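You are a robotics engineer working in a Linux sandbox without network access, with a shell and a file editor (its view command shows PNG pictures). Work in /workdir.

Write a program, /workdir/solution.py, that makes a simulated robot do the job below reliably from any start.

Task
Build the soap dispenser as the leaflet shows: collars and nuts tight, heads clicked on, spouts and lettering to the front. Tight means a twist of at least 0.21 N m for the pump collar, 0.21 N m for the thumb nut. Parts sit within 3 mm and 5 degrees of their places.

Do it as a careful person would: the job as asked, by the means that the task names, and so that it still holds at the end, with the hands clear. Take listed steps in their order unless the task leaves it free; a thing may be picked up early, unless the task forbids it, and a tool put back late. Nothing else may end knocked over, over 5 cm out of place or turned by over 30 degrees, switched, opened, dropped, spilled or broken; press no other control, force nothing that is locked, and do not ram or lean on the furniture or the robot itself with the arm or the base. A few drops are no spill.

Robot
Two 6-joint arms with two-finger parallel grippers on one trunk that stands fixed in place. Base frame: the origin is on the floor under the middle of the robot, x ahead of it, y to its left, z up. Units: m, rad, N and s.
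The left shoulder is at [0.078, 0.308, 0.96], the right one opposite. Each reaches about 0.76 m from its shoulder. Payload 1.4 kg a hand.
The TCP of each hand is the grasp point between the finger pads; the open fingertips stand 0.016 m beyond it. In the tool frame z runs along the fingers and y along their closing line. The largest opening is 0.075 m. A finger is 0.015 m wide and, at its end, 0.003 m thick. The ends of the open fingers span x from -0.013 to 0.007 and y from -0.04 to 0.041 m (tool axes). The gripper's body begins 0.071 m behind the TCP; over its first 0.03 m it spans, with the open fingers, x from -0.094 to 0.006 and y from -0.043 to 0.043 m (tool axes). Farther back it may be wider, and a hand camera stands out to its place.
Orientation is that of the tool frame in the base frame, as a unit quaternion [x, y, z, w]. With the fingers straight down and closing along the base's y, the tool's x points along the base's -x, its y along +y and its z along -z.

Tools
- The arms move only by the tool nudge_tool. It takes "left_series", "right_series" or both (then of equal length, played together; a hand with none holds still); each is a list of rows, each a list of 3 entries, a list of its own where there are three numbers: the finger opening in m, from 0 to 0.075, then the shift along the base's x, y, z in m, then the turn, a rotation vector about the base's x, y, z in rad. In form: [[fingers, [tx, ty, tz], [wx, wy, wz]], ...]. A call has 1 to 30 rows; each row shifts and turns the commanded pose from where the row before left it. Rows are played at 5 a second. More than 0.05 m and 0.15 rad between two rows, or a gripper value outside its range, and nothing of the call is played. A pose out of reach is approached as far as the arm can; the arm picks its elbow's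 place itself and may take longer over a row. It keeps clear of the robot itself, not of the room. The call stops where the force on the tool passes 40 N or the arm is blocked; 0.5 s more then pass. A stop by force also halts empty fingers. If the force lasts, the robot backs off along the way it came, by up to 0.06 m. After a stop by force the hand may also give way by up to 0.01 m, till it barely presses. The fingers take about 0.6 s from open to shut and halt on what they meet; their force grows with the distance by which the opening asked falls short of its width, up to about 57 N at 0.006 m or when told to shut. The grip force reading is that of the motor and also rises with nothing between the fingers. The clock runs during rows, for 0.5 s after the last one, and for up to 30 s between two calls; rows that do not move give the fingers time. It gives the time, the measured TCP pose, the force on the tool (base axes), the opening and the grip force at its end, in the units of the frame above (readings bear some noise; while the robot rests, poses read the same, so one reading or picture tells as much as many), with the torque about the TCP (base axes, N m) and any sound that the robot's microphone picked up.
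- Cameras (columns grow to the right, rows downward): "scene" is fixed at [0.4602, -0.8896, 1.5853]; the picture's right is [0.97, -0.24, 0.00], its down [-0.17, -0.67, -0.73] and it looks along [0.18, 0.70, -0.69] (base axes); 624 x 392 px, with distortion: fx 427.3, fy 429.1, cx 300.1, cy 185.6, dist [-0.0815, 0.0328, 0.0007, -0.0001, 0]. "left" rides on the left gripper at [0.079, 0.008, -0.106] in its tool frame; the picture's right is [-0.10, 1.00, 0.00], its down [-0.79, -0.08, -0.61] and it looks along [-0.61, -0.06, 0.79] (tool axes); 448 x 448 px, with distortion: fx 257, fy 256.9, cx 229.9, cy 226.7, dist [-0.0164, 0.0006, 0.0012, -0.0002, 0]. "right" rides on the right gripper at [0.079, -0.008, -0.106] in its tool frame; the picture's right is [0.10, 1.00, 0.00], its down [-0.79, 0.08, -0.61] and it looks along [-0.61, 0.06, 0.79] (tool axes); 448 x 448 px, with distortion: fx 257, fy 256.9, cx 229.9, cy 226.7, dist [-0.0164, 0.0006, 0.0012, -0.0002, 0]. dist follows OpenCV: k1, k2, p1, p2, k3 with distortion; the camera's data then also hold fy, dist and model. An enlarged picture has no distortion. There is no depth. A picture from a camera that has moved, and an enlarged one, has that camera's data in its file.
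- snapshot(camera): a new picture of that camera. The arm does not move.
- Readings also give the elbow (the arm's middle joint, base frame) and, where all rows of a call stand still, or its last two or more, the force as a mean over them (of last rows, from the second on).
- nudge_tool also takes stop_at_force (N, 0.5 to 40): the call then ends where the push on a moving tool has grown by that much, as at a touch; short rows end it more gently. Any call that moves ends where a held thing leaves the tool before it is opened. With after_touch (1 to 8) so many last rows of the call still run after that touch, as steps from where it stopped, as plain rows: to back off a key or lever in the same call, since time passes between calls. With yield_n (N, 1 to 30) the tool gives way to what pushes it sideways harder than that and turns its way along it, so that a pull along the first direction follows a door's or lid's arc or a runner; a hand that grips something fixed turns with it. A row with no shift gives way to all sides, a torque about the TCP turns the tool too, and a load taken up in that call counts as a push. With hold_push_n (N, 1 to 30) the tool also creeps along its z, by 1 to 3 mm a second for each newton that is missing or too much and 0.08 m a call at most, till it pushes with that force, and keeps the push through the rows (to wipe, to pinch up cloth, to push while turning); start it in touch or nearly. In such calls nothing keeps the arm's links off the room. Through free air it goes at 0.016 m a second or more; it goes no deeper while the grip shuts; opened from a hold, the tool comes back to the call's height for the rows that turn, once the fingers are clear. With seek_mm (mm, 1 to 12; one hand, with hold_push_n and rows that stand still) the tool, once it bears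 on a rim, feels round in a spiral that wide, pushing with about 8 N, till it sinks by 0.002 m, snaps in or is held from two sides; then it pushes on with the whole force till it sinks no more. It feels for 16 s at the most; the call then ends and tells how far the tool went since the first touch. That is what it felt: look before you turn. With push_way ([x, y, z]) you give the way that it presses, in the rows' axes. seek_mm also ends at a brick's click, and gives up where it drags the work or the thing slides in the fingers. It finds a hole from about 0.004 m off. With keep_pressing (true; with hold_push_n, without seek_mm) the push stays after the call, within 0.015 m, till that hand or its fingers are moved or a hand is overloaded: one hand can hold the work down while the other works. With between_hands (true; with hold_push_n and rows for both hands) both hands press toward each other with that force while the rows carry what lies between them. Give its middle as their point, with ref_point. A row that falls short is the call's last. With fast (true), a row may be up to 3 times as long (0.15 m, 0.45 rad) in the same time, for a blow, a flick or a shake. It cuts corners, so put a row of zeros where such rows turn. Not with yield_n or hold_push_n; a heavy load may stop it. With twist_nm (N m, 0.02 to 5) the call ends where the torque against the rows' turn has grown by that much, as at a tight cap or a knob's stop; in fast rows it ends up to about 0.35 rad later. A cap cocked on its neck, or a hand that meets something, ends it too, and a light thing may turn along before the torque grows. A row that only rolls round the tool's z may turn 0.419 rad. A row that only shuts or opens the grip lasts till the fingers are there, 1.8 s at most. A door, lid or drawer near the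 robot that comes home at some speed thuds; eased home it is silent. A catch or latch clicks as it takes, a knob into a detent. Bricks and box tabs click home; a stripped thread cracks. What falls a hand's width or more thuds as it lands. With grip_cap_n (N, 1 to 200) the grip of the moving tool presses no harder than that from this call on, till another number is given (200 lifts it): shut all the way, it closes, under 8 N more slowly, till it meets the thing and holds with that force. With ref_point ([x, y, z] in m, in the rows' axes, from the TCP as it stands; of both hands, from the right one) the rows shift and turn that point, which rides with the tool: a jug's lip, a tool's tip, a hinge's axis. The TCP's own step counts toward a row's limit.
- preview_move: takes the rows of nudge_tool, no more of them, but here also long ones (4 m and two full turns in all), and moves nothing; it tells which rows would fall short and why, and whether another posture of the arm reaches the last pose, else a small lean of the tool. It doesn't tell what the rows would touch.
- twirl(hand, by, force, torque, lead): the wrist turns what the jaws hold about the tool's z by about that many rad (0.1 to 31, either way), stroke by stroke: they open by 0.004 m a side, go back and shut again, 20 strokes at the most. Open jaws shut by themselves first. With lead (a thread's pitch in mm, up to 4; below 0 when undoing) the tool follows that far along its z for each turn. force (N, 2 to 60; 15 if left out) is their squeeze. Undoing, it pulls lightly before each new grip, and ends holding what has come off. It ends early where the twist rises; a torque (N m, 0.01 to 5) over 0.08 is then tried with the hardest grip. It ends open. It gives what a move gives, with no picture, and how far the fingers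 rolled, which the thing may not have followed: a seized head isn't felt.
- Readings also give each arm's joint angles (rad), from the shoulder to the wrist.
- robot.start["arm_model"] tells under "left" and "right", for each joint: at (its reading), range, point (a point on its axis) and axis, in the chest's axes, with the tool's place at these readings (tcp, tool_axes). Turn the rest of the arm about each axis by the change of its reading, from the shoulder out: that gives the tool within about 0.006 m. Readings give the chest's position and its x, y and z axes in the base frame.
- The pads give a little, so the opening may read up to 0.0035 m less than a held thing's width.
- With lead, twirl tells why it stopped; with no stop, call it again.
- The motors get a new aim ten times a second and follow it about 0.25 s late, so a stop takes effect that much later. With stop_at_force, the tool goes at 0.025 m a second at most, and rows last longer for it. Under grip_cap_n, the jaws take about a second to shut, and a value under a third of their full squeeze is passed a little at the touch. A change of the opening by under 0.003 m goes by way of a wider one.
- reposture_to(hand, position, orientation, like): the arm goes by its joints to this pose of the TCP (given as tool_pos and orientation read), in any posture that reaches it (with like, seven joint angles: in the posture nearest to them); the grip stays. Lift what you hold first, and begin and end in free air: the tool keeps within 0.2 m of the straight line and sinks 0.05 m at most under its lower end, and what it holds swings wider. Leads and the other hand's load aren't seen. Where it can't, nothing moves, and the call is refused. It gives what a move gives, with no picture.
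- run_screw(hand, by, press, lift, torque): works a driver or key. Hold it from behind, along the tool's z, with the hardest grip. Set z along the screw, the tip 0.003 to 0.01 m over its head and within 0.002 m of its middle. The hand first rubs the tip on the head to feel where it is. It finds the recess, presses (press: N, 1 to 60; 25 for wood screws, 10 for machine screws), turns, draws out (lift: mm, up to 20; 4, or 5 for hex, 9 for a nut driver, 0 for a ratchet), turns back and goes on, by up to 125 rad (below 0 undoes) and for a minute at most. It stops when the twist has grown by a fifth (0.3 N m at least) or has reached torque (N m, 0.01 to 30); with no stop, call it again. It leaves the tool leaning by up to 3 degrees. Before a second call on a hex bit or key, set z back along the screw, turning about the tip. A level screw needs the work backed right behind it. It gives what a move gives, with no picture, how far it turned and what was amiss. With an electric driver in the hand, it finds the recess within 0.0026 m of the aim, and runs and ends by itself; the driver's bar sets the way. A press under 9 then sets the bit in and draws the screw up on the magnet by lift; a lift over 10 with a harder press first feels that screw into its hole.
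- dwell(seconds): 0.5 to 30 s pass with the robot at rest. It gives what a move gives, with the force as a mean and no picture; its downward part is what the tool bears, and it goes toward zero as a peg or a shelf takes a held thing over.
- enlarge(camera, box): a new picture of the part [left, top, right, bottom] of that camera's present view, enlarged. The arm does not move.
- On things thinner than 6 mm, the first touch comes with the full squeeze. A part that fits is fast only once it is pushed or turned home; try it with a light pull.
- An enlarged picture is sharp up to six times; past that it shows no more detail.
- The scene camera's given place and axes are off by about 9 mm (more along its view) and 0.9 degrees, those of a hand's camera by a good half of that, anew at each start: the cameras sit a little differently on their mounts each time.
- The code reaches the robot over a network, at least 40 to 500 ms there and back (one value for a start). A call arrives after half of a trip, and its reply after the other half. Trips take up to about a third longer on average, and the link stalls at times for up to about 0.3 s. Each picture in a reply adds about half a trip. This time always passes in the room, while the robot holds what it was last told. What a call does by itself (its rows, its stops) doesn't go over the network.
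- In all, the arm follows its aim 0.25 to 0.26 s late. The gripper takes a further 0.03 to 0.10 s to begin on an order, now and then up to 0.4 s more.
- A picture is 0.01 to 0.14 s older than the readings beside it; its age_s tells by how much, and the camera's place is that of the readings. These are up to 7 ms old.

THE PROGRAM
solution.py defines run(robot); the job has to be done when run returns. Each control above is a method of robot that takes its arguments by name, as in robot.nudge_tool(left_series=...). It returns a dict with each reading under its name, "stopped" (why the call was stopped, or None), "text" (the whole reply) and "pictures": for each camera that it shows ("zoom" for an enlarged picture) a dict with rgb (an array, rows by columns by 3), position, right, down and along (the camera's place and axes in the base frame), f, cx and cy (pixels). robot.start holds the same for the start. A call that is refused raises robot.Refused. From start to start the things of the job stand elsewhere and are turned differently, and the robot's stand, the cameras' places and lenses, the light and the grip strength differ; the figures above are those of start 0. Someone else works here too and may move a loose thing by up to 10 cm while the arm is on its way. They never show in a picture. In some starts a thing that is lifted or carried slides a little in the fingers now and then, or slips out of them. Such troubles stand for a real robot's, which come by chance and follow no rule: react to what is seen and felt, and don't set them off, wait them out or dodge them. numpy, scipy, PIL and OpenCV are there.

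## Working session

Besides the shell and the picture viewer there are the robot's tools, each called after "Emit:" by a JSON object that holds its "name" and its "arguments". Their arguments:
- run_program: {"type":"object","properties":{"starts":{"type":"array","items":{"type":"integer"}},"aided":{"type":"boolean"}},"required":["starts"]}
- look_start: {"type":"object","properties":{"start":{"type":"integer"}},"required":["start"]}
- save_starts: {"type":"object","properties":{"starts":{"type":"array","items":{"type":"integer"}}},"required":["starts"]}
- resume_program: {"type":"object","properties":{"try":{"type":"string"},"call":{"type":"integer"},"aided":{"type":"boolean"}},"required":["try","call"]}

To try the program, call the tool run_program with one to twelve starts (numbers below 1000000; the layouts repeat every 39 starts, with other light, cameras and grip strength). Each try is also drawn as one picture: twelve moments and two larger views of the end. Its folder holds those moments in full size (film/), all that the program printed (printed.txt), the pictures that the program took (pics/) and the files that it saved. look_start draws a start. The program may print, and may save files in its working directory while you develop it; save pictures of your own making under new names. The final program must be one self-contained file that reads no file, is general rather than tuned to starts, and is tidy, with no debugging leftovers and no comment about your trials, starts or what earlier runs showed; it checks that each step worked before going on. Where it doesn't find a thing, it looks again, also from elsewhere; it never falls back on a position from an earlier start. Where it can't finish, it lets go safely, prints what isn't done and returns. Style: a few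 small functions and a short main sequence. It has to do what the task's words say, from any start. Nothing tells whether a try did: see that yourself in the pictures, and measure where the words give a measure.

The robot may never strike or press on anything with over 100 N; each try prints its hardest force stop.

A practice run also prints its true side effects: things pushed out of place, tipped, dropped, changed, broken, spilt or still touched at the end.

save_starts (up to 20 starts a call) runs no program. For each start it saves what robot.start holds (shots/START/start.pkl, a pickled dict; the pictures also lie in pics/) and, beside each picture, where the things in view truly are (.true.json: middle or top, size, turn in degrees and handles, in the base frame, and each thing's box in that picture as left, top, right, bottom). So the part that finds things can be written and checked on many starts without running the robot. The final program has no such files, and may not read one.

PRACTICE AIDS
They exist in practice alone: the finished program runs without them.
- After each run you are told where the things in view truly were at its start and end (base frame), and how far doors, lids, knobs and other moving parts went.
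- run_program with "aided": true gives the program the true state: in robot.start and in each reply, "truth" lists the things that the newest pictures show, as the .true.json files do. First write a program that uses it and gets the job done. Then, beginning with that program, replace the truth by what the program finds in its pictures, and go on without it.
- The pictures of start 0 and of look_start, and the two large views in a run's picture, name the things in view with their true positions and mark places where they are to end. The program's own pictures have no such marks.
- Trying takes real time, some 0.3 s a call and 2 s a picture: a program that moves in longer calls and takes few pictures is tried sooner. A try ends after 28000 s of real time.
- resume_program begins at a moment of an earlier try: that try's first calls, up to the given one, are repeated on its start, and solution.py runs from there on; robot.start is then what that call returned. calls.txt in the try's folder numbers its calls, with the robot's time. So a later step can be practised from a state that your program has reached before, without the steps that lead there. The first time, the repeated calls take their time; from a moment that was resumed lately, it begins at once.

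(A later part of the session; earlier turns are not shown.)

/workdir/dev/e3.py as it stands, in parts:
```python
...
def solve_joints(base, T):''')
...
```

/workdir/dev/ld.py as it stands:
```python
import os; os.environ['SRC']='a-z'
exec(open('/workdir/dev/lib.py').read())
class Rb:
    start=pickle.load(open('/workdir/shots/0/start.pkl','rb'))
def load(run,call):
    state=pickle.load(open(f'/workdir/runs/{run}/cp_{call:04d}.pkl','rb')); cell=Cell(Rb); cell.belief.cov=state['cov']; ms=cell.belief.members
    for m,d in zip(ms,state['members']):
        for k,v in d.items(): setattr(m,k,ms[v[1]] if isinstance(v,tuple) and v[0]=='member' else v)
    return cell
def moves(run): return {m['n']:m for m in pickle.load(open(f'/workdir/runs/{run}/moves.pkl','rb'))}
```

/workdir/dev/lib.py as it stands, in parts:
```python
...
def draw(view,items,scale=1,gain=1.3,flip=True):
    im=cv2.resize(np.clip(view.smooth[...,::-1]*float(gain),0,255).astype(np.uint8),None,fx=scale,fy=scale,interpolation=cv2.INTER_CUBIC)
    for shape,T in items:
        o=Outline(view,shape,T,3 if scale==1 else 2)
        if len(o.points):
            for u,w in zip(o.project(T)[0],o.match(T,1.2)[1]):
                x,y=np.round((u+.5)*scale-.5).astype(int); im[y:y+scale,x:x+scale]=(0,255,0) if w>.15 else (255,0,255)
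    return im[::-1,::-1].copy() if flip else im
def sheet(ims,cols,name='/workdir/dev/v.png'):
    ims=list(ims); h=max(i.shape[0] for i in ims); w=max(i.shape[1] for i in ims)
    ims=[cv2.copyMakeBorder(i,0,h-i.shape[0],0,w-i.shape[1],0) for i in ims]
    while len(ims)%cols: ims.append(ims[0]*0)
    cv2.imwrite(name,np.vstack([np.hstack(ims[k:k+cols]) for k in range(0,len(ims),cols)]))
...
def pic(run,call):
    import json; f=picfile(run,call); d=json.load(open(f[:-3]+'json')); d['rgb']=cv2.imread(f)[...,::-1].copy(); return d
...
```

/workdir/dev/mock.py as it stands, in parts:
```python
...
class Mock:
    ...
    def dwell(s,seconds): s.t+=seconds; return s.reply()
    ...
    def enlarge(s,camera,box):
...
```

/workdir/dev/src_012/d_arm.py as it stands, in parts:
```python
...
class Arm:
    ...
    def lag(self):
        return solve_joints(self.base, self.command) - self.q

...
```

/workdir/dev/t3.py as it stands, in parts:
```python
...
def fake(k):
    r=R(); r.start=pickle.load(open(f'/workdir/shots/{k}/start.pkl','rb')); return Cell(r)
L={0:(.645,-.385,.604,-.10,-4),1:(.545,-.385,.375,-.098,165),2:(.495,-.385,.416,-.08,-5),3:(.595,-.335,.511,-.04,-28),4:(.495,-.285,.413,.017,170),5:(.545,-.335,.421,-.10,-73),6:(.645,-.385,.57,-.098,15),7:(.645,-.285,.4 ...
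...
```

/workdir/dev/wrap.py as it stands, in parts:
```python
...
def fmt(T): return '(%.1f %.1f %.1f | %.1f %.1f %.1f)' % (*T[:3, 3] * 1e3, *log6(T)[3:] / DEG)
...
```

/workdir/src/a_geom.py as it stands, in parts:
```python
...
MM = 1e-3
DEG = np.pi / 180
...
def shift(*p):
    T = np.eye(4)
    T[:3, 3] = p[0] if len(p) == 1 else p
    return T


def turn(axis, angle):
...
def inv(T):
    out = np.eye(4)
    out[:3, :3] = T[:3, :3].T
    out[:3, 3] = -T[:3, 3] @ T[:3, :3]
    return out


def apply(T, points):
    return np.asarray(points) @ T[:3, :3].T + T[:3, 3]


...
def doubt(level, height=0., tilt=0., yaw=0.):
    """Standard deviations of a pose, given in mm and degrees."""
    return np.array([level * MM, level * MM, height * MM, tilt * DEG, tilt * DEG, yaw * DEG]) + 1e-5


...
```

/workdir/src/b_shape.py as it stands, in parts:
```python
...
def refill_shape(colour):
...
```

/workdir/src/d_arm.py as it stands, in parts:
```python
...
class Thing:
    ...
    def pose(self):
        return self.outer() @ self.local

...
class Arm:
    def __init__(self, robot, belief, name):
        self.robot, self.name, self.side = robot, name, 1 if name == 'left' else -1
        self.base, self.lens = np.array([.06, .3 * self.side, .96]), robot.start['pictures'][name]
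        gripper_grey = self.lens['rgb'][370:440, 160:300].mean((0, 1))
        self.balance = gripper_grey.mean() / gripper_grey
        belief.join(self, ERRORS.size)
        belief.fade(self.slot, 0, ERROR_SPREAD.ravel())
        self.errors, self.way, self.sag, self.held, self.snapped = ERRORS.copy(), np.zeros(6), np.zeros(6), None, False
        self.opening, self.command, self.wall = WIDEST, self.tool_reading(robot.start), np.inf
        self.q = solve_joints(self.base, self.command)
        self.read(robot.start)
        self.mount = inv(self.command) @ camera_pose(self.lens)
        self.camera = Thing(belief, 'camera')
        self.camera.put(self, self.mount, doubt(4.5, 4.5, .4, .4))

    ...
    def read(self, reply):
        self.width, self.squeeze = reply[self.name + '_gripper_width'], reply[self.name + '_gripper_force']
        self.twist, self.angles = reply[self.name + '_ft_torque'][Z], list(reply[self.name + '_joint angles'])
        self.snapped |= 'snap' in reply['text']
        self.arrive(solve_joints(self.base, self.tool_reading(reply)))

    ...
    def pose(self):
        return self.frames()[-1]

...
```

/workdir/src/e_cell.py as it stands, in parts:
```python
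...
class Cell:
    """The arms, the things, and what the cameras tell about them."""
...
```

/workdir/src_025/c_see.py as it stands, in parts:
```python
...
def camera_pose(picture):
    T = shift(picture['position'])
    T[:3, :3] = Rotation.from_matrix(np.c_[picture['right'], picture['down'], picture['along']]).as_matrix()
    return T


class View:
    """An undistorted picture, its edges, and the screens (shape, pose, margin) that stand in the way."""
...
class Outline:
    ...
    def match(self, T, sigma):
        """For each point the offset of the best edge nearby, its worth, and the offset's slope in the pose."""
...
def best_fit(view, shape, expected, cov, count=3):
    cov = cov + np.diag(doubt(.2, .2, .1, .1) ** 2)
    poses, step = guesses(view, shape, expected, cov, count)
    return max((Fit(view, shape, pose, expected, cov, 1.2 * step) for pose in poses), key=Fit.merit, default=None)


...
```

View /workdir/dev/v.png

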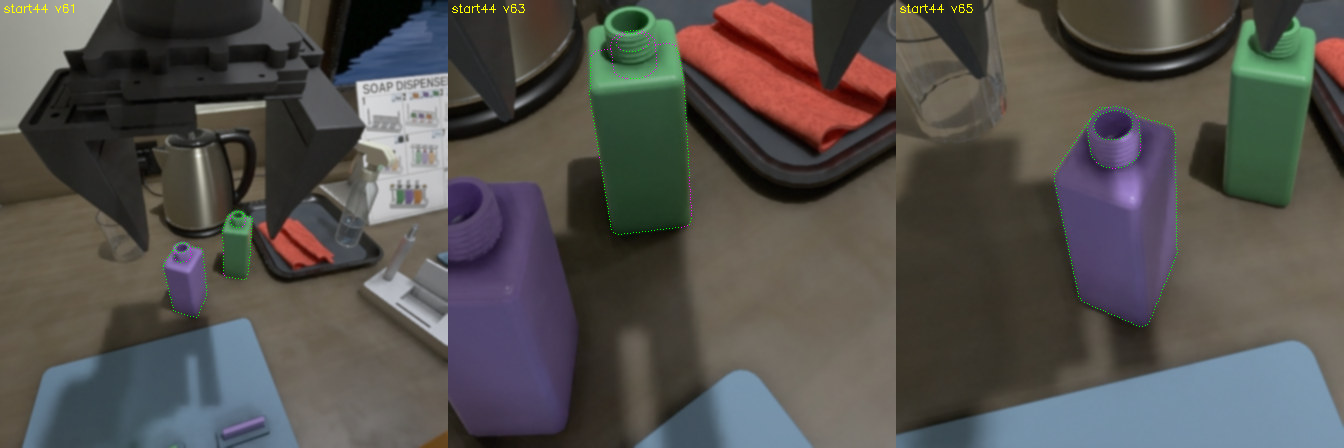

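```bash
cd /workdir && python3 - <<'E'
exec(open('/workdir/dev/ld.py').read())
import glob
run='025_start44'; M=moves(run); print(glob.glob(f'/workdir/runs/{run}/cp*'))
cell=load(run,86); a=cell.left
for n in (58,60,62,64,66):
    m=M[n]; p=pic(run,n+1); q=solve_joints(a.base,camera_pose(p)@inv(a.mount))
    print(n,m['arm'],m['q'],'lag',m['lag'],'\n    pic q',q,'age',p.get('age_s'),m['force'],m['torque'],p['f'],p['cx'],p['cy'])
print(a.errors*1e3)
E
sed -n '58,66p' runs/025_start44/calls.txt | cut -c1-200
```

```text
['/workdir/runs/025_start44/cp_0143.pkl', '/workdir/runs/025_start44/cp_0086.pkl']
58 left [-0.02  0.07  0.34 -0.78  0.04 -0.03] lag [ 0.01 -0.02  0.01 -0.01 -0.01  0.  ] 
    pic q [-0.02  0.07  0.34 -0.78  0.04 -0.03] age 0.021 [6.0, -1.6, 1.4] [0.06, 0.06, 0.02] 263.4 219.2 239.7
60 left [-0.2   0.38 -0.38 -0.36  0.05  0.  ] lag [-0.    0.03 -0.04  0.02  0.01  0.01] 
    pic q [-0.2   0.39 -0.38 -0.36  0.05  0.  ] age 0.021 [-7.1, 3.8, -5.1] [-0.07, -0.06, -0.07] 250.6 230.3 228.2
62 left [-0.24  0.91 -1.08 -0.24 -0.05 -0.32] lag [-0.01  0.02 -0.02  0.08 -0.01 -0.01] 
    pic q [-0.24  0.91 -1.09 -0.24 -0.05 -0.32] age 0.04 [-8.5, 3.4, -4.8] [-0.04, -0.36, 0.05] 638.2 206.1 410.1
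64 left [-0.13  0.78 -0.84 -0.32  0.05 -0.01] lag [ 0.01 -0.03  0.   -0.01  0.01  0.01] 
    pic q [-0.13  0.78 -0.84 -0.32  0.05 -0.01] age 0.023 [9.8, -2.0, 3.2] [-0.02, 0.03, -0.08] 567.8 200.5 442.5
66 left [ 0.3   0.49 -0.53 -0.32  0.05 -0.02] lag [ 0.01 -0.03  0.01 -0.01 -0.02 -0.01] 
    pic q [ 0.3   0.49 -0.53 -0.32  0.05 -0.02] age 0.022 [9.3, 1.1, 3.6] [0.01, 0.09, 0.03] 250.6 230.3 228.2
[[  2.23  -2.88 -10.37  66.49 -40.67  27.76]
 [  0.     1.32   3.72   8.57   7.71   0.  ]
 [ -3.07  -0.36  -0.15   0.48  -1.79  -1.56]
 [ -0.     0.01   0.02   0.03   0.02  -0.01]]
58 129.9 s nudge_tool
59 130.1 s enlarge
60 133.9 s nudge_tool
61 134.0 s enlarge
62 143.3 s nudge_tool
63 143.4 s enlarge
64 148.2 s nudge_tool
65 148.3 s enlarge
66 156.4 s nudge_tool
```

```bash
cd /workdir && python3 - <<'E'
exec(open('/workdir/dev/ld.py').read())
run='025_start44'; M=moves(run)
cell=load(run,86); a=cell.left
G=shift(.651,.150,.75)@turn(Z,(-28+90)*DEG); P=shift(.601,.246,.75)@turn(Z,(-35+90)*DEG)
ims=[]
for n,T,col in ((61,G,'green'),(63,G,'green'),(65,G,'green'),(65,P,'purple'),(63,P,'purple')):
    p=pic(run,n); v=View(p,a.balance); a.q=solve_joints(a.base,camera_pose(p)@inv(a.mount)); C=a.camera.pose()
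    sh=refill_shape(col); e=inv(C)@shift(-.022,-.008,0)@T
    f=best_fit(v,sh,e,np.diag(doubt(20,20,3,3)**2),5)
    print(n,col,f.score,fmt(C@f.pose),'cam',fmt(C))
    ims.append(draw(v,[(sh,e)])); ims.append(draw(v,[(sh,f.pose)]))
sheet(ims,4)
E
```

```text
61 green 0.4180907717911432 (625.0 139.2 746.9 | 0.7 0.7 62.2) cam (326.8 245.0 1105.4 | 106.7 80.1 42.1)
63 green 0.4864155324827669 (663.7 126.9 782.1 | -2.5 -2.8 61.3) cam (440.7 244.1 1057.4 | 114.4 55.7 33.7)
65 green 0.45126744928028717 (630.7 142.3 745.4 | 2.0 1.2 62.0) cam (414.6 251.7 1059.6 | 104.2 82.8 44.7)
65 purple 0.5008827663112996 (583.2 237.8 745.5 | 0.7 1.1 54.3) cam (414.6 251.7 1059.6 | 104.2 82.8 44.7)
63 purple 0.4691886066661253 (614.9 224.3 775.9 | -2.8 -2.7 53.9) cam (440.7 244.1 1057.4 | 114.4 55.7 33.7)
```

View /workdir/dev/v.png

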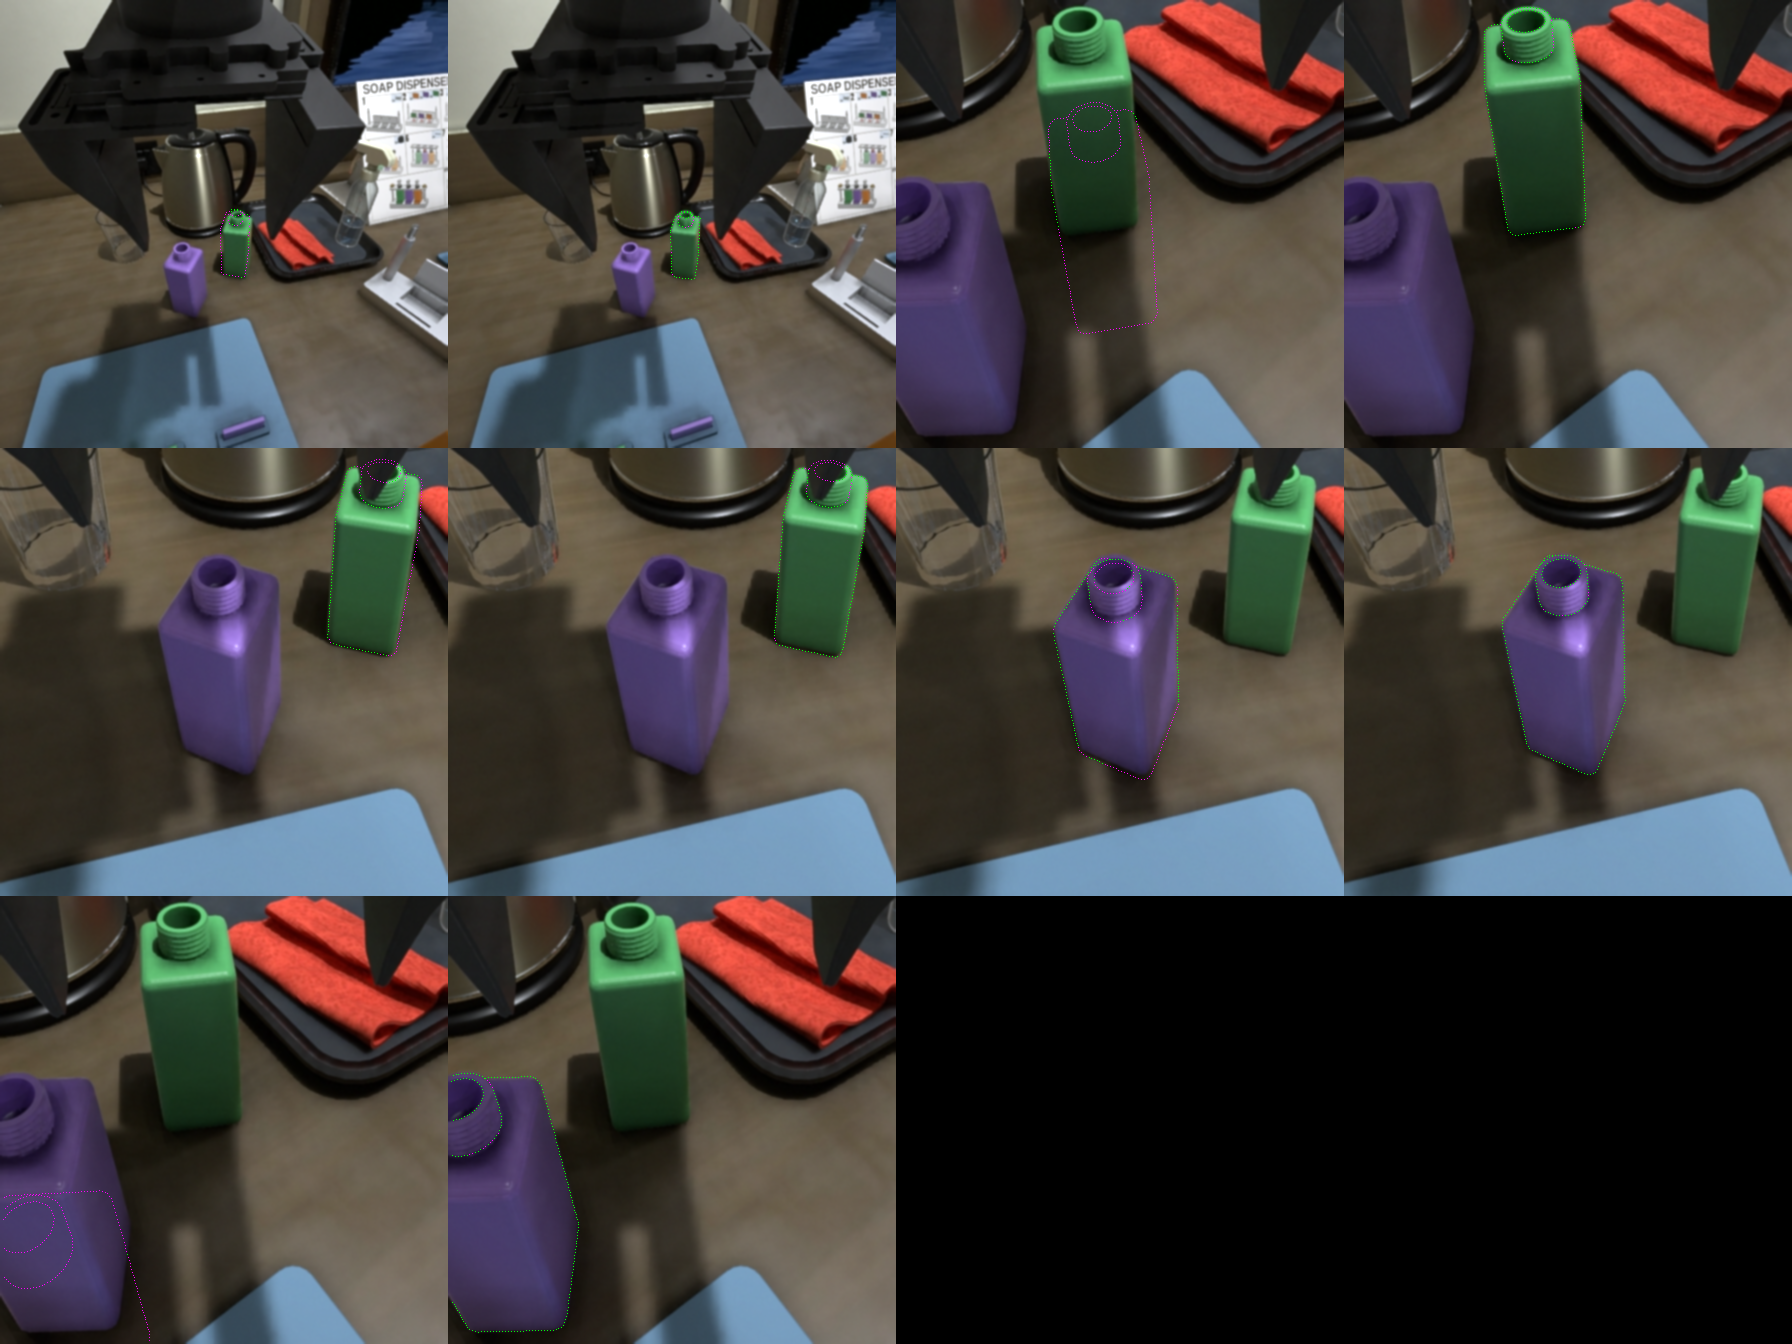

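```bash
cd /workdir && cat > solution.py <<'E'
def run(robot):
    print(robot.start['text'])
    r=robot.dwell(seconds=1); print(r['left_joint angles'], r['left_elbow'], r['left_tool_pos'])
E
python3 - <<'E'
import pickle
s=pickle.load(open('/workdir/shots/0/start.pkl','rb')); m=s['arm_model']['left']
print(m if not isinstance(m,dict) else {k:(v if k!='joints' else [(j['at'],j['range']) for j in v]) for k,v in m.items()})
E
```

```text
{'at': [-0.42132, 0.11292, 0.0, 1.64183, 1.40272, 1.58441, -0.40666], 'range': [[-2.58309, 3.01942], [-1.53589, 2.05949], [0.0, 0.0], [0.03491, 3.05433], [-1.53589, 1.53589], [0.03491, 3.10669], [-2.05949, 2.05949]], 'point': [[0.06, 0.3, -0.0409], [0.0783, 0.3082, 0.0], [0.0783, 0.3082, 0.0], [0.1054, 0.3203, 0.2623], [0.3352, 0.4233, 0.2765], [0.3702, 0.439, 0.2019], [0.3334, 0.4231, 0.1672]], 'axis': [[0.0, 0.0, -1.0], [-0.409, 0.9126, 0.0], [0.0, 0.0, 0.0], [-0.409, 0.9126, 0.0], [-0.409, 0.9126, 0.0], [0.9124, 0.4089, -0.0158], [0.02, -0.006, 0.9998]], 'slides': [False, False, False, False, False, False, False], 'tcp': [0.2868, 0.4232, 0.0371], 'tool_axes': [[-0.9997, -0.0146, 0.0199], [-0.0145, 0.9999, 0.0063], [-0.02, 0.006, -0.9998]]}
```

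Emit:
{"name": "resume_program", "arguments": {"try": "025_start44", "call": 62}}

```text
start 44: the program ran to its end; ended at 144 s after 1 calls; force stops 0; side effects: none; picture: runs/026_start44/film.png
truly, at the start (base frame, m): dispenser bracket middle [0.421, -0.101, 0.818], turned -163.0 degrees; shampoo plate middle [0.418, 0.308, 0.773], turned -90.0 degrees; shampoo refill middle [0.651, 0.15, 0.812], turned -28.0 degrees; pump insert middle [0.545, -0.273, 0.831], turned -90.0 degrees; conditioner plate middle [0.418, 0.218, 0.773], turned -90.0 degrees; conditioner refill middle [0.601, 0.246, 0.812], turned -35.0 degrees; pump insert middle [0.545, -0.335, 0.831], turned -90.0 degrees; body wash plate middle [0.418, 0.398, 0.773], turned -90.0 degrees; body wash refill middle [0.332, 0.065, 0.812], turned -120.0 degrees; pump insert middle [0.545, -0.397, 0.831], turned -90.0 degrees; lock bar middle [0.343, 0.308, 0.77], turned -90.0 degrees; pump collar middle [0.478, -0.265, 0.766], turned -90.0 degrees; pump head middle [0.407, -0.265, 0.768], turned -90.0 degrees; pump collar middle [0.478, -0.335, 0.766], turned -90.0 degrees; pump head middle [0.407, -0.335, 0.768], turned -90.0 degrees; pump collar middle [0.478, -0.405, 0.766], turned -90.0 degrees
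truly, at the end (base frame, m): dispenser bracket middle [0.421, -0.101, 0.818], turned -163.0 degrees; shampoo plate middle [0.418, 0.308, 0.773], turned -90.0 degrees; shampoo refill middle [0.651, 0.15, 0.812], turned -28.0 degrees; pump insert middle [0.545, -0.273, 0.831], turned -90.0 degrees; conditioner plate middle [0.418, 0.218, 0.773], turned -90.0 degrees; conditioner refill middle [0.601, 0.246, 0.812], turned -35.0 degrees; pump insert middle [0.545, -0.335, 0.831], turned -90.0 degrees; body wash plate middle [0.418, 0.398, 0.773], turned -90.0 degrees; body wash refill middle [0.332, 0.065, 0.812], turned -120.0 degrees; pump insert middle [0.545, -0.397, 0.831], turned -90.0 degrees; lock bar middle [0.343, 0.308, 0.77], turned -90.0 degrees; pump collar middle [0.478, -0.265, 0.766], turned -90.0 degrees; pump head middle [0.407, -0.265, 0.768], turned -90.0 degrees; pump collar middle [0.478, -0.335, 0.766], turned -90.0 degrees; pump head middle [0.407, -0.335, 0.768], turned -90.0 degrees; pump collar middle [0.478, -0.405, 0.766], turned -90.0 degrees
time: 142.4
left_tool_pos: [0.5563, 0.1862, 0.9844]
left_orientation: [0.271, 0.943, -0.014, 0.19]
left_force: [-8.9, 3.4, -3.9]
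left_mean force: [-9.57, 2.74, -4.42]
left_ft_torque: [0.01, -0.2, 0.08]
left_gripper_width: 0.0748
left_gripper_force: 0.0
left_joint angles: [0.237, 0.894, 0.0, 0.52, 1.346, 1.527, -0.314]
left_elbow: [0.2784, 0.2464, 1.1246]
right_tool_pos: [0.2886, -0.3447, 1.0772]
right_orientation: [0.001, 0.987, -0.013, 0.162]
right_force: [-0.6, 1.4, -2.2]
right_mean force: [0.27, 1.44, -3.0]
right_ft_torque: [-0.07, -0.01, -0.1]
right_gripper_width: 0.0751
right_gripper_force: 0.0
right_joint angles: [-0.185, -0.206, 0.0, 1.607, 1.415, 1.538, -0.176]
right_elbow: [0.0314, -0.2951, 1.2163]
left joints allow a turn about the tool's z of: [1.745, -2.443]
chest position: [0.0001, -0.0001, 0.96]
chest axes: [[1.0, 0.0, 0.0], [0.0, 1.0, 0.0], [0.0, 0.0, 1.0]]
[0.237, 0.902, 0.0, 0.49, 1.335, 1.527, -0.316] [0.28, 0.2456, 1.1253] [0.5631, 0.1845, 0.9894]
```

```bash
cd /workdir && cat > dev/still.py <<'E'
exec(open('/workdir/dev/ld.py').read())
import json
np.set_printoptions(precision=3)
cell=Cell(Rb); out=[]
for run in sorted(glob.glob('/workdir/runs/025_*')):
    name=run.split('/')[-1]; M=moves(name); cell=load(name,int(sorted(glob.glob(run+'/cp_*'))[0][-8:-4]))
    calls=[int(l.split()[0]) for l in open(run+'/calls.txt') if 'enlarge' in l]; fs=sorted(glob.glob(run+'/pics/*_zoom.json'),key=lambda f:int(f.split('/')[-1].split('_')[0]))
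    for c,f in zip(calls,fs):
        if c-1 in M:
            m=M[c-1]; a=getattr(cell,m['arm']); p=json.load(open(f)); q=solve_joints(a.base,camera_pose(p)@inv(a.mount)); d=abs(q-m['q']).max()
            if d<.2: out.append((d,name,c,m['q'][2],abs(m['lag']).max(),q-m['q']))
d=np.array([o[0] for o in out]); print(len(d),np.percentile(d,[50,80,90,95,99,99.5]))
for o in sorted(out,key=lambda o:-o[0])[:25]: print('%.4f %s c%d elbow %.2f lag %.3f'%o[:5],o[5])
E
python3 dev/still.py
cat > solution.py <<'E'
def run(robot):
    for k in range(3): robot.enlarge(camera='left',box=[140,70,320,250])
    for k in range(3):
        r=robot.dwell(seconds=.5); print(r['time'],r['left_joint angles'], r['left_tool_pos'])
        robot.enlarge(camera='left',box=[140,70,320,250])
E
```

```text
2106 [0.003 0.005 0.006 0.008 0.013 0.018]
0.0772 025_start40 c459 elbow -1.25 lag 0.073 [ 0.001  0.033 -0.077  0.033 -0.001 -0.   ]
0.0504 025_start39 c317 elbow -1.33 lag 0.150 [-0.    -0.025  0.05  -0.026  0.003  0.   ]
0.0240 025_start40 c453 elbow -1.03 lag 0.034 [ 0.     0.011 -0.024  0.014 -0.    -0.   ]
0.0239 025_start55 c326 elbow -0.85 lag 0.035 [ 0.001  0.013 -0.024  0.014 -0.003 -0.001]
0.0213 025_start40 c407 elbow -0.95 lag 0.009 [ 0.001  0.01  -0.021  0.012 -0.001 -0.001]
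0.0210 025_start58 c408 elbow -0.92 lag 0.021 [ 0.001 -0.011  0.021 -0.008 -0.003  0.002]
0.0208 025_start58 c63 elbow -1.06 lag 0.032 [ 0.     0.01  -0.021  0.011 -0.001  0.   ]
0.0198 025_start47 c71 elbow -0.97 lag 0.085 [ 0.     0.007 -0.02   0.004  0.001 -0.   ]
0.0194 025_start55 c235 elbow -1.05 lag 0.056 [ 0.001  0.011 -0.019  0.006 -0.002 -0.002]
0.0190 025_start55 c322 elbow -0.83 lag 0.034 [ 0.     0.009 -0.019  0.014 -0.003 -0.002]
0.0189 025_start58 c406 elbow -0.93 lag 0.026 [ 0.001 -0.01   0.019 -0.006 -0.003  0.002]
0.0177 025_start55 c349 elbow -0.07 lag 0.018 [ 0.002 -0.001  0.006 -0.018 -0.004 -0.012]
0.0164 025_start40 c455 elbow -1.01 lag 0.033 [ 0.001  0.007 -0.016  0.01  -0.001 -0.   ]
0.0163 025_start51 c71 elbow -0.71 lag 0.030 [ 0.     0.009 -0.016  0.008 -0.001  0.   ]
0.0160 025_start42 c387 elbow -0.79 lag 0.030 [ 0.002  0.007 -0.016  0.008 -0.    -0.001]
0.0146 025_start52 c750 elbow -0.29 lag 0.060 [-0.002 -0.008  0.012 -0.015  0.002  0.011]
0.0140 025_start55 c57 elbow -1.01 lag 0.028 [ 0.002 -0.006  0.014 -0.007 -0.003 -0.002]
0.0137 025_start42 c69 elbow -0.94 lag 0.027 [ 0.001  0.007 -0.014  0.007 -0.001 -0.001]
0.0137 025_start55 c968 elbow -1.04 lag 0.072 [-0.    -0.007  0.014 -0.012  0.002 -0.004]
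0.0136 025_start42 c393 elbow -0.82 lag 0.035 [ 0.001  0.006 -0.014  0.006 -0.    -0.002]
0.0135 025_start52 c533 elbow -0.27 lag 0.016 [-0.002 -0.008  0.013 -0.014  0.002  0.008]
0.0134 025_start55 c443 elbow -1.03 lag 0.029 [ 0.     0.006 -0.013  0.007 -0.002 -0.002]
0.0133 025_start43 c334 elbow -0.49 lag 0.016 [ 0.     0.007 -0.013  0.008  0.001 -0.002]
0.0132 025_start55 c384 elbow -0.65 lag 0.030 [-0.     0.006 -0.013  0.008 -0.    -0.001]
0.0131 025_start58 c413 elbow -0.95 lag 0.033 [ 0.001 -0.007  0.013 -0.003 -0.002  0.003]
```

Emit:
{"name": "resume_program", "arguments": {"try": "025_start44", "call": 62}}

```text
start 44: the program ran to its end; ended at 147 s after 9 calls; force stops 0; side effects: none; picture: runs/027_start44/film.png
truly, at the start (base frame, m): dispenser bracket middle [0.421, -0.101, 0.818], turned -163.0 degrees; shampoo plate middle [0.418, 0.308, 0.773], turned -90.0 degrees; shampoo refill middle [0.651, 0.15, 0.812], turned -28.0 degrees; pump insert middle [0.545, -0.273, 0.831], turned -90.0 degrees; conditioner plate middle [0.418, 0.218, 0.773], turned -90.0 degrees; conditioner refill middle [0.601, 0.246, 0.812], turned -35.0 degrees; pump insert middle [0.545, -0.335, 0.831], turned -90.0 degrees; body wash plate middle [0.418, 0.398, 0.773], turned -90.0 degrees; body wash refill middle [0.332, 0.065, 0.812], turned -120.0 degrees; pump insert middle [0.545, -0.397, 0.831], turned -90.0 degrees; lock bar middle [0.343, 0.308, 0.77], turned -90.0 degrees; pump collar middle [0.478, -0.265, 0.766], turned -90.0 degrees; pump head middle [0.407, -0.265, 0.768], turned -90.0 degrees; pump collar middle [0.478, -0.335, 0.766], turned -90.0 degrees; pump head middle [0.407, -0.335, 0.768], turned -90.0 degrees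; pump collar middle [0.478, -0.405, 0.766], turned -90.0 degrees
truly, at the end (base frame, m): dispenser bracket middle [0.421, -0.101, 0.818], turned -163.0 degrees; shampoo plate middle [0.418, 0.308, 0.773], turned -90.0 degrees; shampoo refill middle [0.651, 0.15, 0.812], turned -28.0 degrees; pump insert middle [0.545, -0.273, 0.831], turned -90.0 degrees; conditioner plate middle [0.418, 0.218, 0.773], turned -90.0 degrees; conditioner refill middle [0.601, 0.246, 0.812], turned -35.0 degrees; pump insert middle [0.545, -0.335, 0.831], turned -90.0 degrees; body wash plate middle [0.418, 0.398, 0.773], turned -90.0 degrees; body wash refill middle [0.332, 0.065, 0.812], turned -120.0 degrees; pump insert middle [0.545, -0.397, 0.831], turned -90.0 degrees; lock bar middle [0.343, 0.308, 0.77], turned -90.0 degrees; pump collar middle [0.478, -0.265, 0.766], turned -90.0 degrees; pump head middle [0.407, -0.265, 0.768], turned -90.0 degrees; pump collar middle [0.478, -0.335, 0.766], turned -90.0 degrees; pump head middle [0.407, -0.335, 0.768], turned -90.0 degrees; pump collar middle [0.478, -0.405, 0.766], turned -90.0 degrees
144.1 [0.237, 0.902, 0.0, 0.49, 1.335, 1.527, -0.316] [0.5631, 0.1843, 0.9892]
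145.3 [0.239, 0.902, 0.0, 0.49, 1.335, 1.527, -0.316] [0.5632, 0.1841, 0.9892]
146.6 [0.239, 0.902, 0.0, 0.489, 1.335, 1.527, -0.316] [0.5632, 0.184, 0.9892]
```

```bash
cd /workdir && python3 - <<'E'
exec(open('/workdir/dev/ld.py').read())
import json
np.set_printoptions(precision=3)
a=load('025_start44',86).left; ims=[]
fs=sorted(glob.glob('/workdir/runs/027_start44/pics/*_zoom.png'))[-6:]; print(fs)
for f in fs:
    p=json.load(open(f[:-3]+'json')); print(p.get('age_s'),p.get('time_s'),solve_joints(a.base,camera_pose(p)@inv(a.mount))); ims.append(cv2.imread(f)[::-1,::-1])
sheet(ims,3)
M=moves('025_start44'); print(M[60],M[62])
E
```

```text
['/workdir/runs/027_start44/pics/083_zoom.png', '/workdir/runs/027_start44/pics/084_zoom.png', '/workdir/runs/027_start44/pics/085_zoom.png', '/workdir/runs/027_start44/pics/087_zoom.png', '/workdir/runs/027_start44/pics/089_zoom.png', '/workdir/runs/027_start44/pics/091_zoom.png']
0.037 None [-0.238  0.895 -1.056 -0.222 -0.044 -0.313]
0.027 None [-0.238  0.895 -1.057 -0.222 -0.044 -0.313]
0.04 None [-0.238  0.896 -1.057 -0.222 -0.044 -0.313]
0.029 None [-0.239  0.903 -1.083 -0.235 -0.045 -0.315]
0.022 None [-0.239  0.902 -1.082 -0.236 -0.045 -0.315]
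0.021 None [-0.239  0.904 -1.085 -0.235 -0.045 -0.315]
{'n': 60, 'arm': 'left', 'q': array([-0.199,  0.384, -0.38 , -0.36 ,  0.05 ,  0.001]), 'lag': array([-0.004,  0.034, -0.038,  0.016,  0.01 ,  0.01 ]), 'sag': array([-0.   , -0.003, -0.005,  0.006, -0.   ,  0.003]), 'way': array([-1.,  1., -1.,  1.,  1.,  1.]), 'width': 0.0749, 'squeeze': 0.1, 'force': [-7.1, 3.8, -5.1], 'torque': [-0.07, -0.06, -0.07], 'held': None} {'n': 62, 'arm': 'left', 'q': array([-0.238,  0.906, -1.078, -0.238, -0.045, -0.319]), 'lag': array([-0.006,  0.017, -0.016,  0.075, -0.014, -0.013]), 'sag': array([ 0.001,  0.001, -0.01 ,  0.004, -0.001,  0.001]), 'way': array([-1.,  1., -1.,  1., -1., -1.]), 'width': 0.0749, 'squeeze': 0.1, 'force': [-8.5, 3.4, -4.8], 'torque': [-0.04, -0.36, 0.05], 'held': None}
```

View /workdir/dev/v.png

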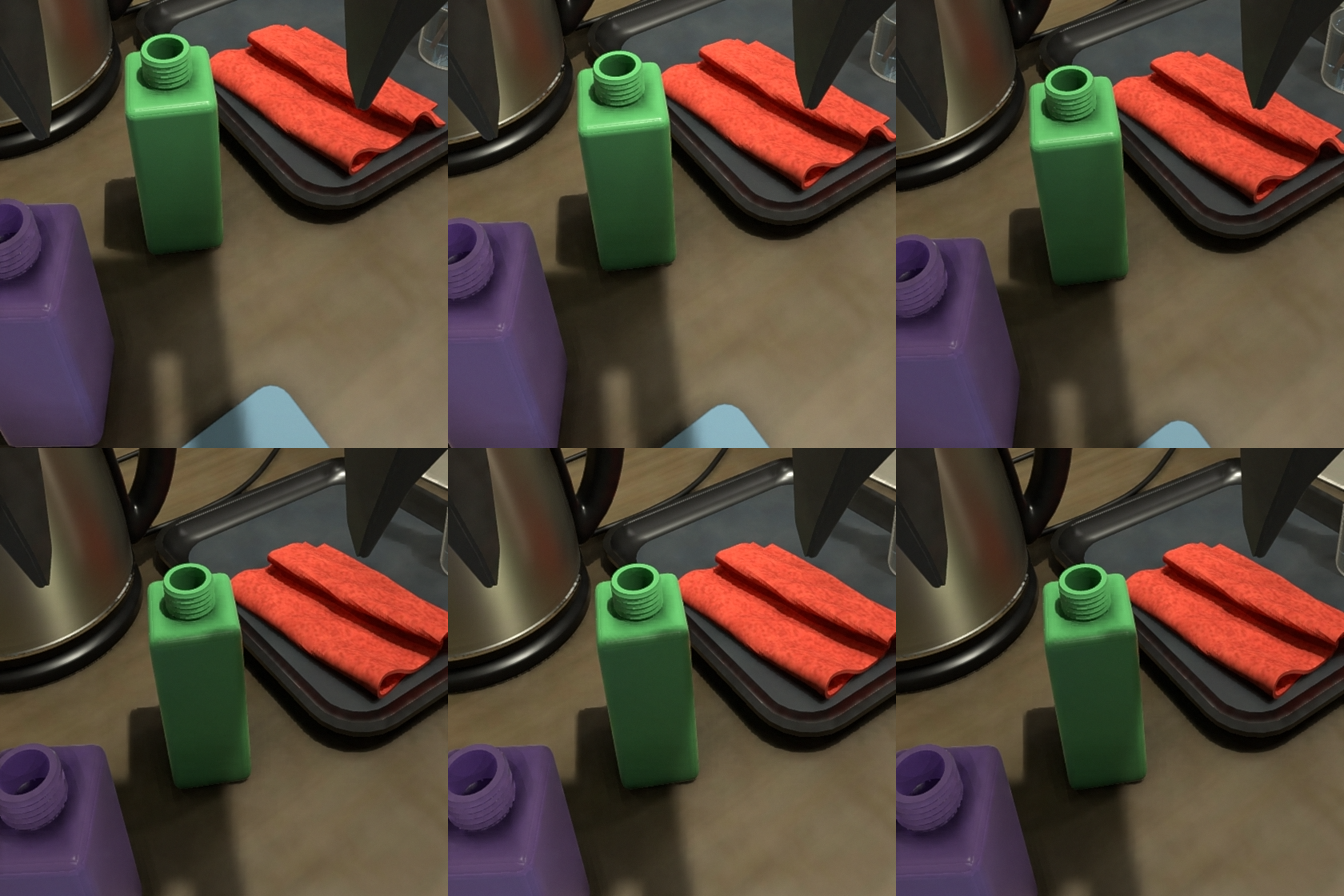

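```bash
cd /workdir && cat > dev/still.py <<'E'
exec(open('/workdir/dev/ld.py').read())
import json,re
np.set_printoptions(precision=3)
out=[]
for run in sorted(glob.glob('/workdir/runs/025_*')):
    name=run.split('/')[-1]; M=moves(name); L={}
    for l in open(run+'/log.txt'):
        m=re.match(r' *[\d.]+ c(\d+) +(fit|discover) (.) (.*?) (OK |BAD )?sc ([\d.]+).* sur ([\d.]+)',l)
        if m: L.setdefault(int(m[1]),(m[3],m[4],m[5],float(m[6]),float(m[7])))
    T={int(l.split()[0]):float(l.split()[1]) for l in open(run+'/calls.txt') if l[0].isdigit()}
    for c,f in L.items():
        if c-1 in M and M[c-1]['arm'][0]==f[0] and not M[c-1]['held'] and T[c-1]-T[c-2]>2:
            m=M[c-1]; lag=m['lag']-m['sag']; out.append((abs(lag[1:4].sum()),name,c,T[c-1]-T[c-2],m['q'],lag,f))
d=np.array([o[0] for o in out]); print(len(d),np.percentile(d,[50,80,90,95,99,99.5]))
for o in sorted(out,key=lambda o:-o[0])[:14]: print('%.3f %s c%d %.1f'%o[:4],*o[4:])
print()
for o in sorted(out,key=lambda o:o[4][2])[:24]: print('%.3f %s c%d %.1f'%o[:4],*o[4:])
E
python3 dev/still.py
```

```text
1333 [0.02  0.026 0.029 0.032 0.041 0.044]
0.081 025_start44 c63 9.3 [-0.238  0.906 -1.078 -0.238 -0.045 -0.319] [-0.007  0.016 -0.006  0.071 -0.013 -0.015] ('l', 'green refill', None, 0.28, 3.3)
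0.062 025_start39 c54 6.7 [ 0.364  0.721 -0.954 -0.154 -0.005  0.025] [0.006 0.029 0.02  0.012 0.012 0.001] ('r', 'bracket', 'OK ', 0.5, 2.1)
0.054 025_start51 c638 5.2 [ 0.593  0.946 -0.988 -0.057  0.244  1.514] [-0.007  0.011  0.051 -0.008  0.016  0.015] ('r', 'collar 1', 'OK ', 0.32, 7.9)
0.053 025_start39 c46 3.4 [-0.035  0.98  -1.028 -0.136 -0.172 -0.578] [ 0.003  0.02   0.036 -0.003 -0.011 -0.004] ('r', 'right mat', 'OK ', 0.53, 3.4)
0.051 025_start55 c61 3.5 [-0.284  0.884 -1.094 -0.197  0.003  0.007] [-0.007  0.016  0.03   0.005  0.009 -0.007] ('l', 'green refill', None, 0.36, 1.1)
0.049 025_start56 c65 7.5 [-0.986  0.62  -0.372 -0.381 -0.042  0.039] [-0.009  0.025  0.006  0.018 -0.007  0.   ] ('l', 'orange refill', None, 0.47, 1.7)
0.045 025_start58 c81 2.5 [-1.083  0.998 -0.583 -1.085 -0.004  0.042] [-0.008 -0.045  0.025 -0.025  0.014 -0.004] ('l', 'nut 2', None, 0.59, 7.1)
0.044 025_start51 c463 2.3 [-0.296  0.792 -0.213 -0.66  -1.324 -1.435] [ 0.007 -0.033 -0.007 -0.004 -0.025 -0.001] ('l', 'bracket', 'OK ', 0.47, 2.6)
0.043 025_start55 c1011 10.1 [-0.427  0.623  0.105 -0.984 -0.012 -0.123] [-0.004  0.036  0.013 -0.005 -0.021 -0.017] ('r', 'nut 1', 'BAD ', 0.02, 10.0)
0.043 025_start47 c63 17.0 [-0.34   0.46  -0.313 -0.388  0.005  0.004] [-0.005  0.031  0.011  0.001 -0.007 -0.013] ('l', 'green refill', None, 0.5, 4.7)
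0.042 025_start55 c71 2.6 [ 0.162  0.996 -0.362 -0.466 -0.8   -1.749] [-0.009  0.043 -0.004  0.003 -0.017  0.014] ('l', 'orange plate', 'OK ', 0.52, 1.1)
0.042 025_start43 c1044 2.2 [-1.171  1.118 -0.749 -0.876 -0.008 -0.016] [-0.001  0.025  0.038 -0.021 -0.009  0.011] ('l', 'nut 1', 'OK ', 0.53, 8.5)
0.041 025_start55 c276 2.4 [-0.214  0.89  -0.619 -0.503  0.541  1.093] [ 0.007  0.04   0.013 -0.012 -0.013 -0.016] ('l', 'purple refill', 'OK ', 0.36, 0.9)
0.041 025_start51 c650 3.8 [ 0.604  0.89  -0.707 -0.181  0.247  1.503] [-0.008  0.031 -0.009  0.019  0.012  0.015] ('r', 'green refill', 'OK ', 0.43, 2.5)

0.051 025_start55 c61 3.5 [-0.284  0.884 -1.094 -0.197  0.003  0.007] [-0.007  0.016  0.03   0.005  0.009 -0.007] ('l', 'green refill', None, 0.36, 1.1)
0.081 025_start44 c63 9.3 [-0.238  0.906 -1.078 -0.238 -0.045 -0.319] [-0.007  0.016 -0.006  0.071 -0.013 -0.015] ('l', 'green refill', None, 0.28, 3.3)
0.026 025_start58 c63 12.2 [ 0.022  1.005 -1.065 -0.31  -0.137 -0.248] [ 0.01   0.036 -0.004 -0.005 -0.018 -0.021] ('l', 'purple refill', None, 0.57, 5.1)
0.053 025_start39 c46 3.4 [-0.035  0.98  -1.028 -0.136 -0.172 -0.578] [ 0.003  0.02   0.036 -0.003 -0.011 -0.004] ('r', 'right mat', 'OK ', 0.53, 3.4)
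0.040 025_start40 c453 7.7 [-0.169  1.055 -1.027 -0.544  0.32   0.562] [-0.013  0.028  0.031 -0.019  0.021  0.016] ('l', 'green refill', 'OK ', 0.48, 2.9)
0.012 025_start40 c455 2.9 [-0.149  1.195 -1.011 -0.671  0.317  0.543] [ 0.008  0.022  0.012 -0.023 -0.015 -0.018] ('l', 'green refill', 'OK ', 0.41, 3.8)
0.006 025_start55 c57 4.2 [-0.889  0.777 -1.005 -0.153  0.008  0.023] [-0.005  0.012  0.009 -0.027  0.011  0.014] ('l', 'bracket', 'OK ', 0.44, 16.9)
0.026 025_start55 c962 2.6 [ 0.812  1.314 -0.998 -0.845  0.46   0.624] [ 0.007  0.024  0.017 -0.015  0.007 -0.013] ('r', 'lock bar', 'OK ', 0.47, 5.1)
0.020 025_start55 c318 2.2 [-0.78   0.978 -0.995 -0.552 -0.201 -0.234] [ 0.006 -0.041  0.017  0.004 -0.013 -0.009] ('l', 'bracket', 'OK ', 0.61, 2.0)
0.054 025_start51 c638 5.2 [ 0.593  0.946 -0.988 -0.057  0.244  1.514] [-0.007  0.011  0.051 -0.008  0.016  0.015] ('r', 'collar 1', 'OK ', 0.32, 7.9)
0.025 025_start39 c61 3.6 [-0.237  0.856 -0.987 -0.158  0.01   0.052] [-0.003  0.009  0.014  0.001  0.014  0.001] ('l', 'purple refill', None, 0.32, 1.2)
0.040 025_start40 c63 13.6 [-0.225  0.908 -0.986 -0.285 -0.141 -0.241] [ 0.011  0.05  -0.034  0.024 -0.017 -0.015] ('l', 'purple refill', None, 0.47, 5.2)
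0.023 025_start55 c758 2.8 [-0.857  0.759 -0.982 -0.147  0.002  0.018] [-0.007  0.018 -0.002  0.007  0.013  0.018] ('l', 'bracket', 'BAD ', 0.25, 1.7)
0.004 025_start55 c226 2.2 [-0.201  1.246 -0.979 -1.11   0.74   0.517] [ 0.005  0.043 -0.033 -0.007 -0.017 -0.011] ('l', 'orange refill', 'OK ', 0.48, 3.2)
0.029 025_start55 c63 13.7 [-0.253  1.02  -0.962 -0.585 -0.001  0.014] [ 0.007  0.037  0.01  -0.017  0.001  0.014] ('l', 'green refill', None, 0.45, 6.8)
0.062 025_start39 c54 6.7 [ 0.364  0.721 -0.954 -0.154 -0.005  0.025] [0.006 0.029 0.02  0.012 0.012 0.001] ('r', 'bracket', 'OK ', 0.5, 2.1)
0.028 025_start55 c700 2.9 [-0.859  0.743 -0.947 -0.17   0.003  0.024] [-0.007  0.03  -0.03   0.028  0.011  0.014] ('l', 'bracket', 'BAD ', 0.25, 0.8)
0.031 025_start40 c261 2.2 [-1.199  1.162 -0.938 -0.4    0.835  1.286] [-0.01  -0.029 -0.013  0.011  0.022  0.016] ('l', 'bracket', 'OK ', 0.5, 9.5)
0.005 025_start42 c69 7.7 [ 0.371  1.003 -0.937 -0.339 -0.002 -0.028] [ 0.005  0.021  0.01  -0.026 -0.01  -0.011] ('l', 'green refill', None, 0.51, 0.5)
0.006 025_start55 c1021 4.2 [-0.859  0.737 -0.937 -0.176 -0.003  0.025] [-0.007  0.041 -0.053  0.006  0.015  0.014] ('l', 'bracket', 'OK ', 0.32, 2.5)
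0.029 025_start58 c406 11.5 [ 0.358  1.194 -0.929 -0.513  0.659  1.167] [ 0.006  0.032  0.015 -0.018  0.022  0.013] ('l', 'green refill', 'OK ', 0.61, 1.8)
0.035 025_start58 c408 2.4 [ 0.382  1.292 -0.92  -0.642  0.66   1.131] [ 0.011  0.028  0.022 -0.015 -0.011 -0.016] ('l', 'green refill', 'OK ', 0.47, 0.2)
0.021 025_start39 c63 11.8 [-0.061  0.872 -0.913 -0.385  0.01   0.051] [ 0.006  0.036 -0.01  -0.005  0.002  0.   ] ('l', 'purple refill', None, 0.45, 3.2)
0.032 025_start51 c1004 2.3 [ 0.678  0.873 -0.913 -0.269  0.02   0.202] [-0.003  0.027 -0.006  0.011  0.001  0.   ] ('r', 'lock bar', 'OK ', 0.48, 3.5)
```

```bash
cd /workdir && python3 - <<'E'
exec(open('/workdir/dev/ld.py').read())
import json
ims=[]
for k in (0,2,7,9,12,16):
    s=pickle.load(open(f'/workdir/shots/{k}/start.pkl','rb')); p=s['pictures']['scene']
    T=json.load(open(f'/workdir/shots/{k}/pics/000_scene.true.json'))['things']; ins=np.mean([t['centre'] for t in T if 'insert' in t['name']],0)*[1,1,0]+[0,0,.758]
    im=cv2.resize(np.clip(255*(p['rgb'][...,::-1]/255.)**.7,0,255).astype(np.uint8),None,fx=2,fy=2,interpolation=cv2.INTER_CUBIC)
    K=np.array([[p['f'],0,p['cx']],[0,p.get('fy',p['f']),p['cy']],[0,0,1]]); C=inv(camera_pose(p))
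    pr=lambda P:((cv2.projectPoints(apply(C,np.array(P)*MM+ins),np.zeros(3),np.zeros(3),K,np.array(p['dist']))[0][:,0]+.5)*2).astype(np.int32)
    for z,P in ((-8,[(600,460),(55,460),(55,-300)]),(-8,[(172,1030),(172,460)]),(-8,[(55,330),(300,330)])):
        cv2.polylines(im,[pr([(x,y,z) for x,y in P])],False,(0,255,255),1)
    c=pr([(60,450,0)])[0]; x0,y0=max(c[0]-250,0),max(c[1]-230,0); im=im[y0:y0+450,x0:x0+520].copy(); cv2.putText(im,str(k),(3,15),0,.6,(0,255,255),1); ims.append(im)
sheet(ims,3)
E
```

```text
(no output)
```

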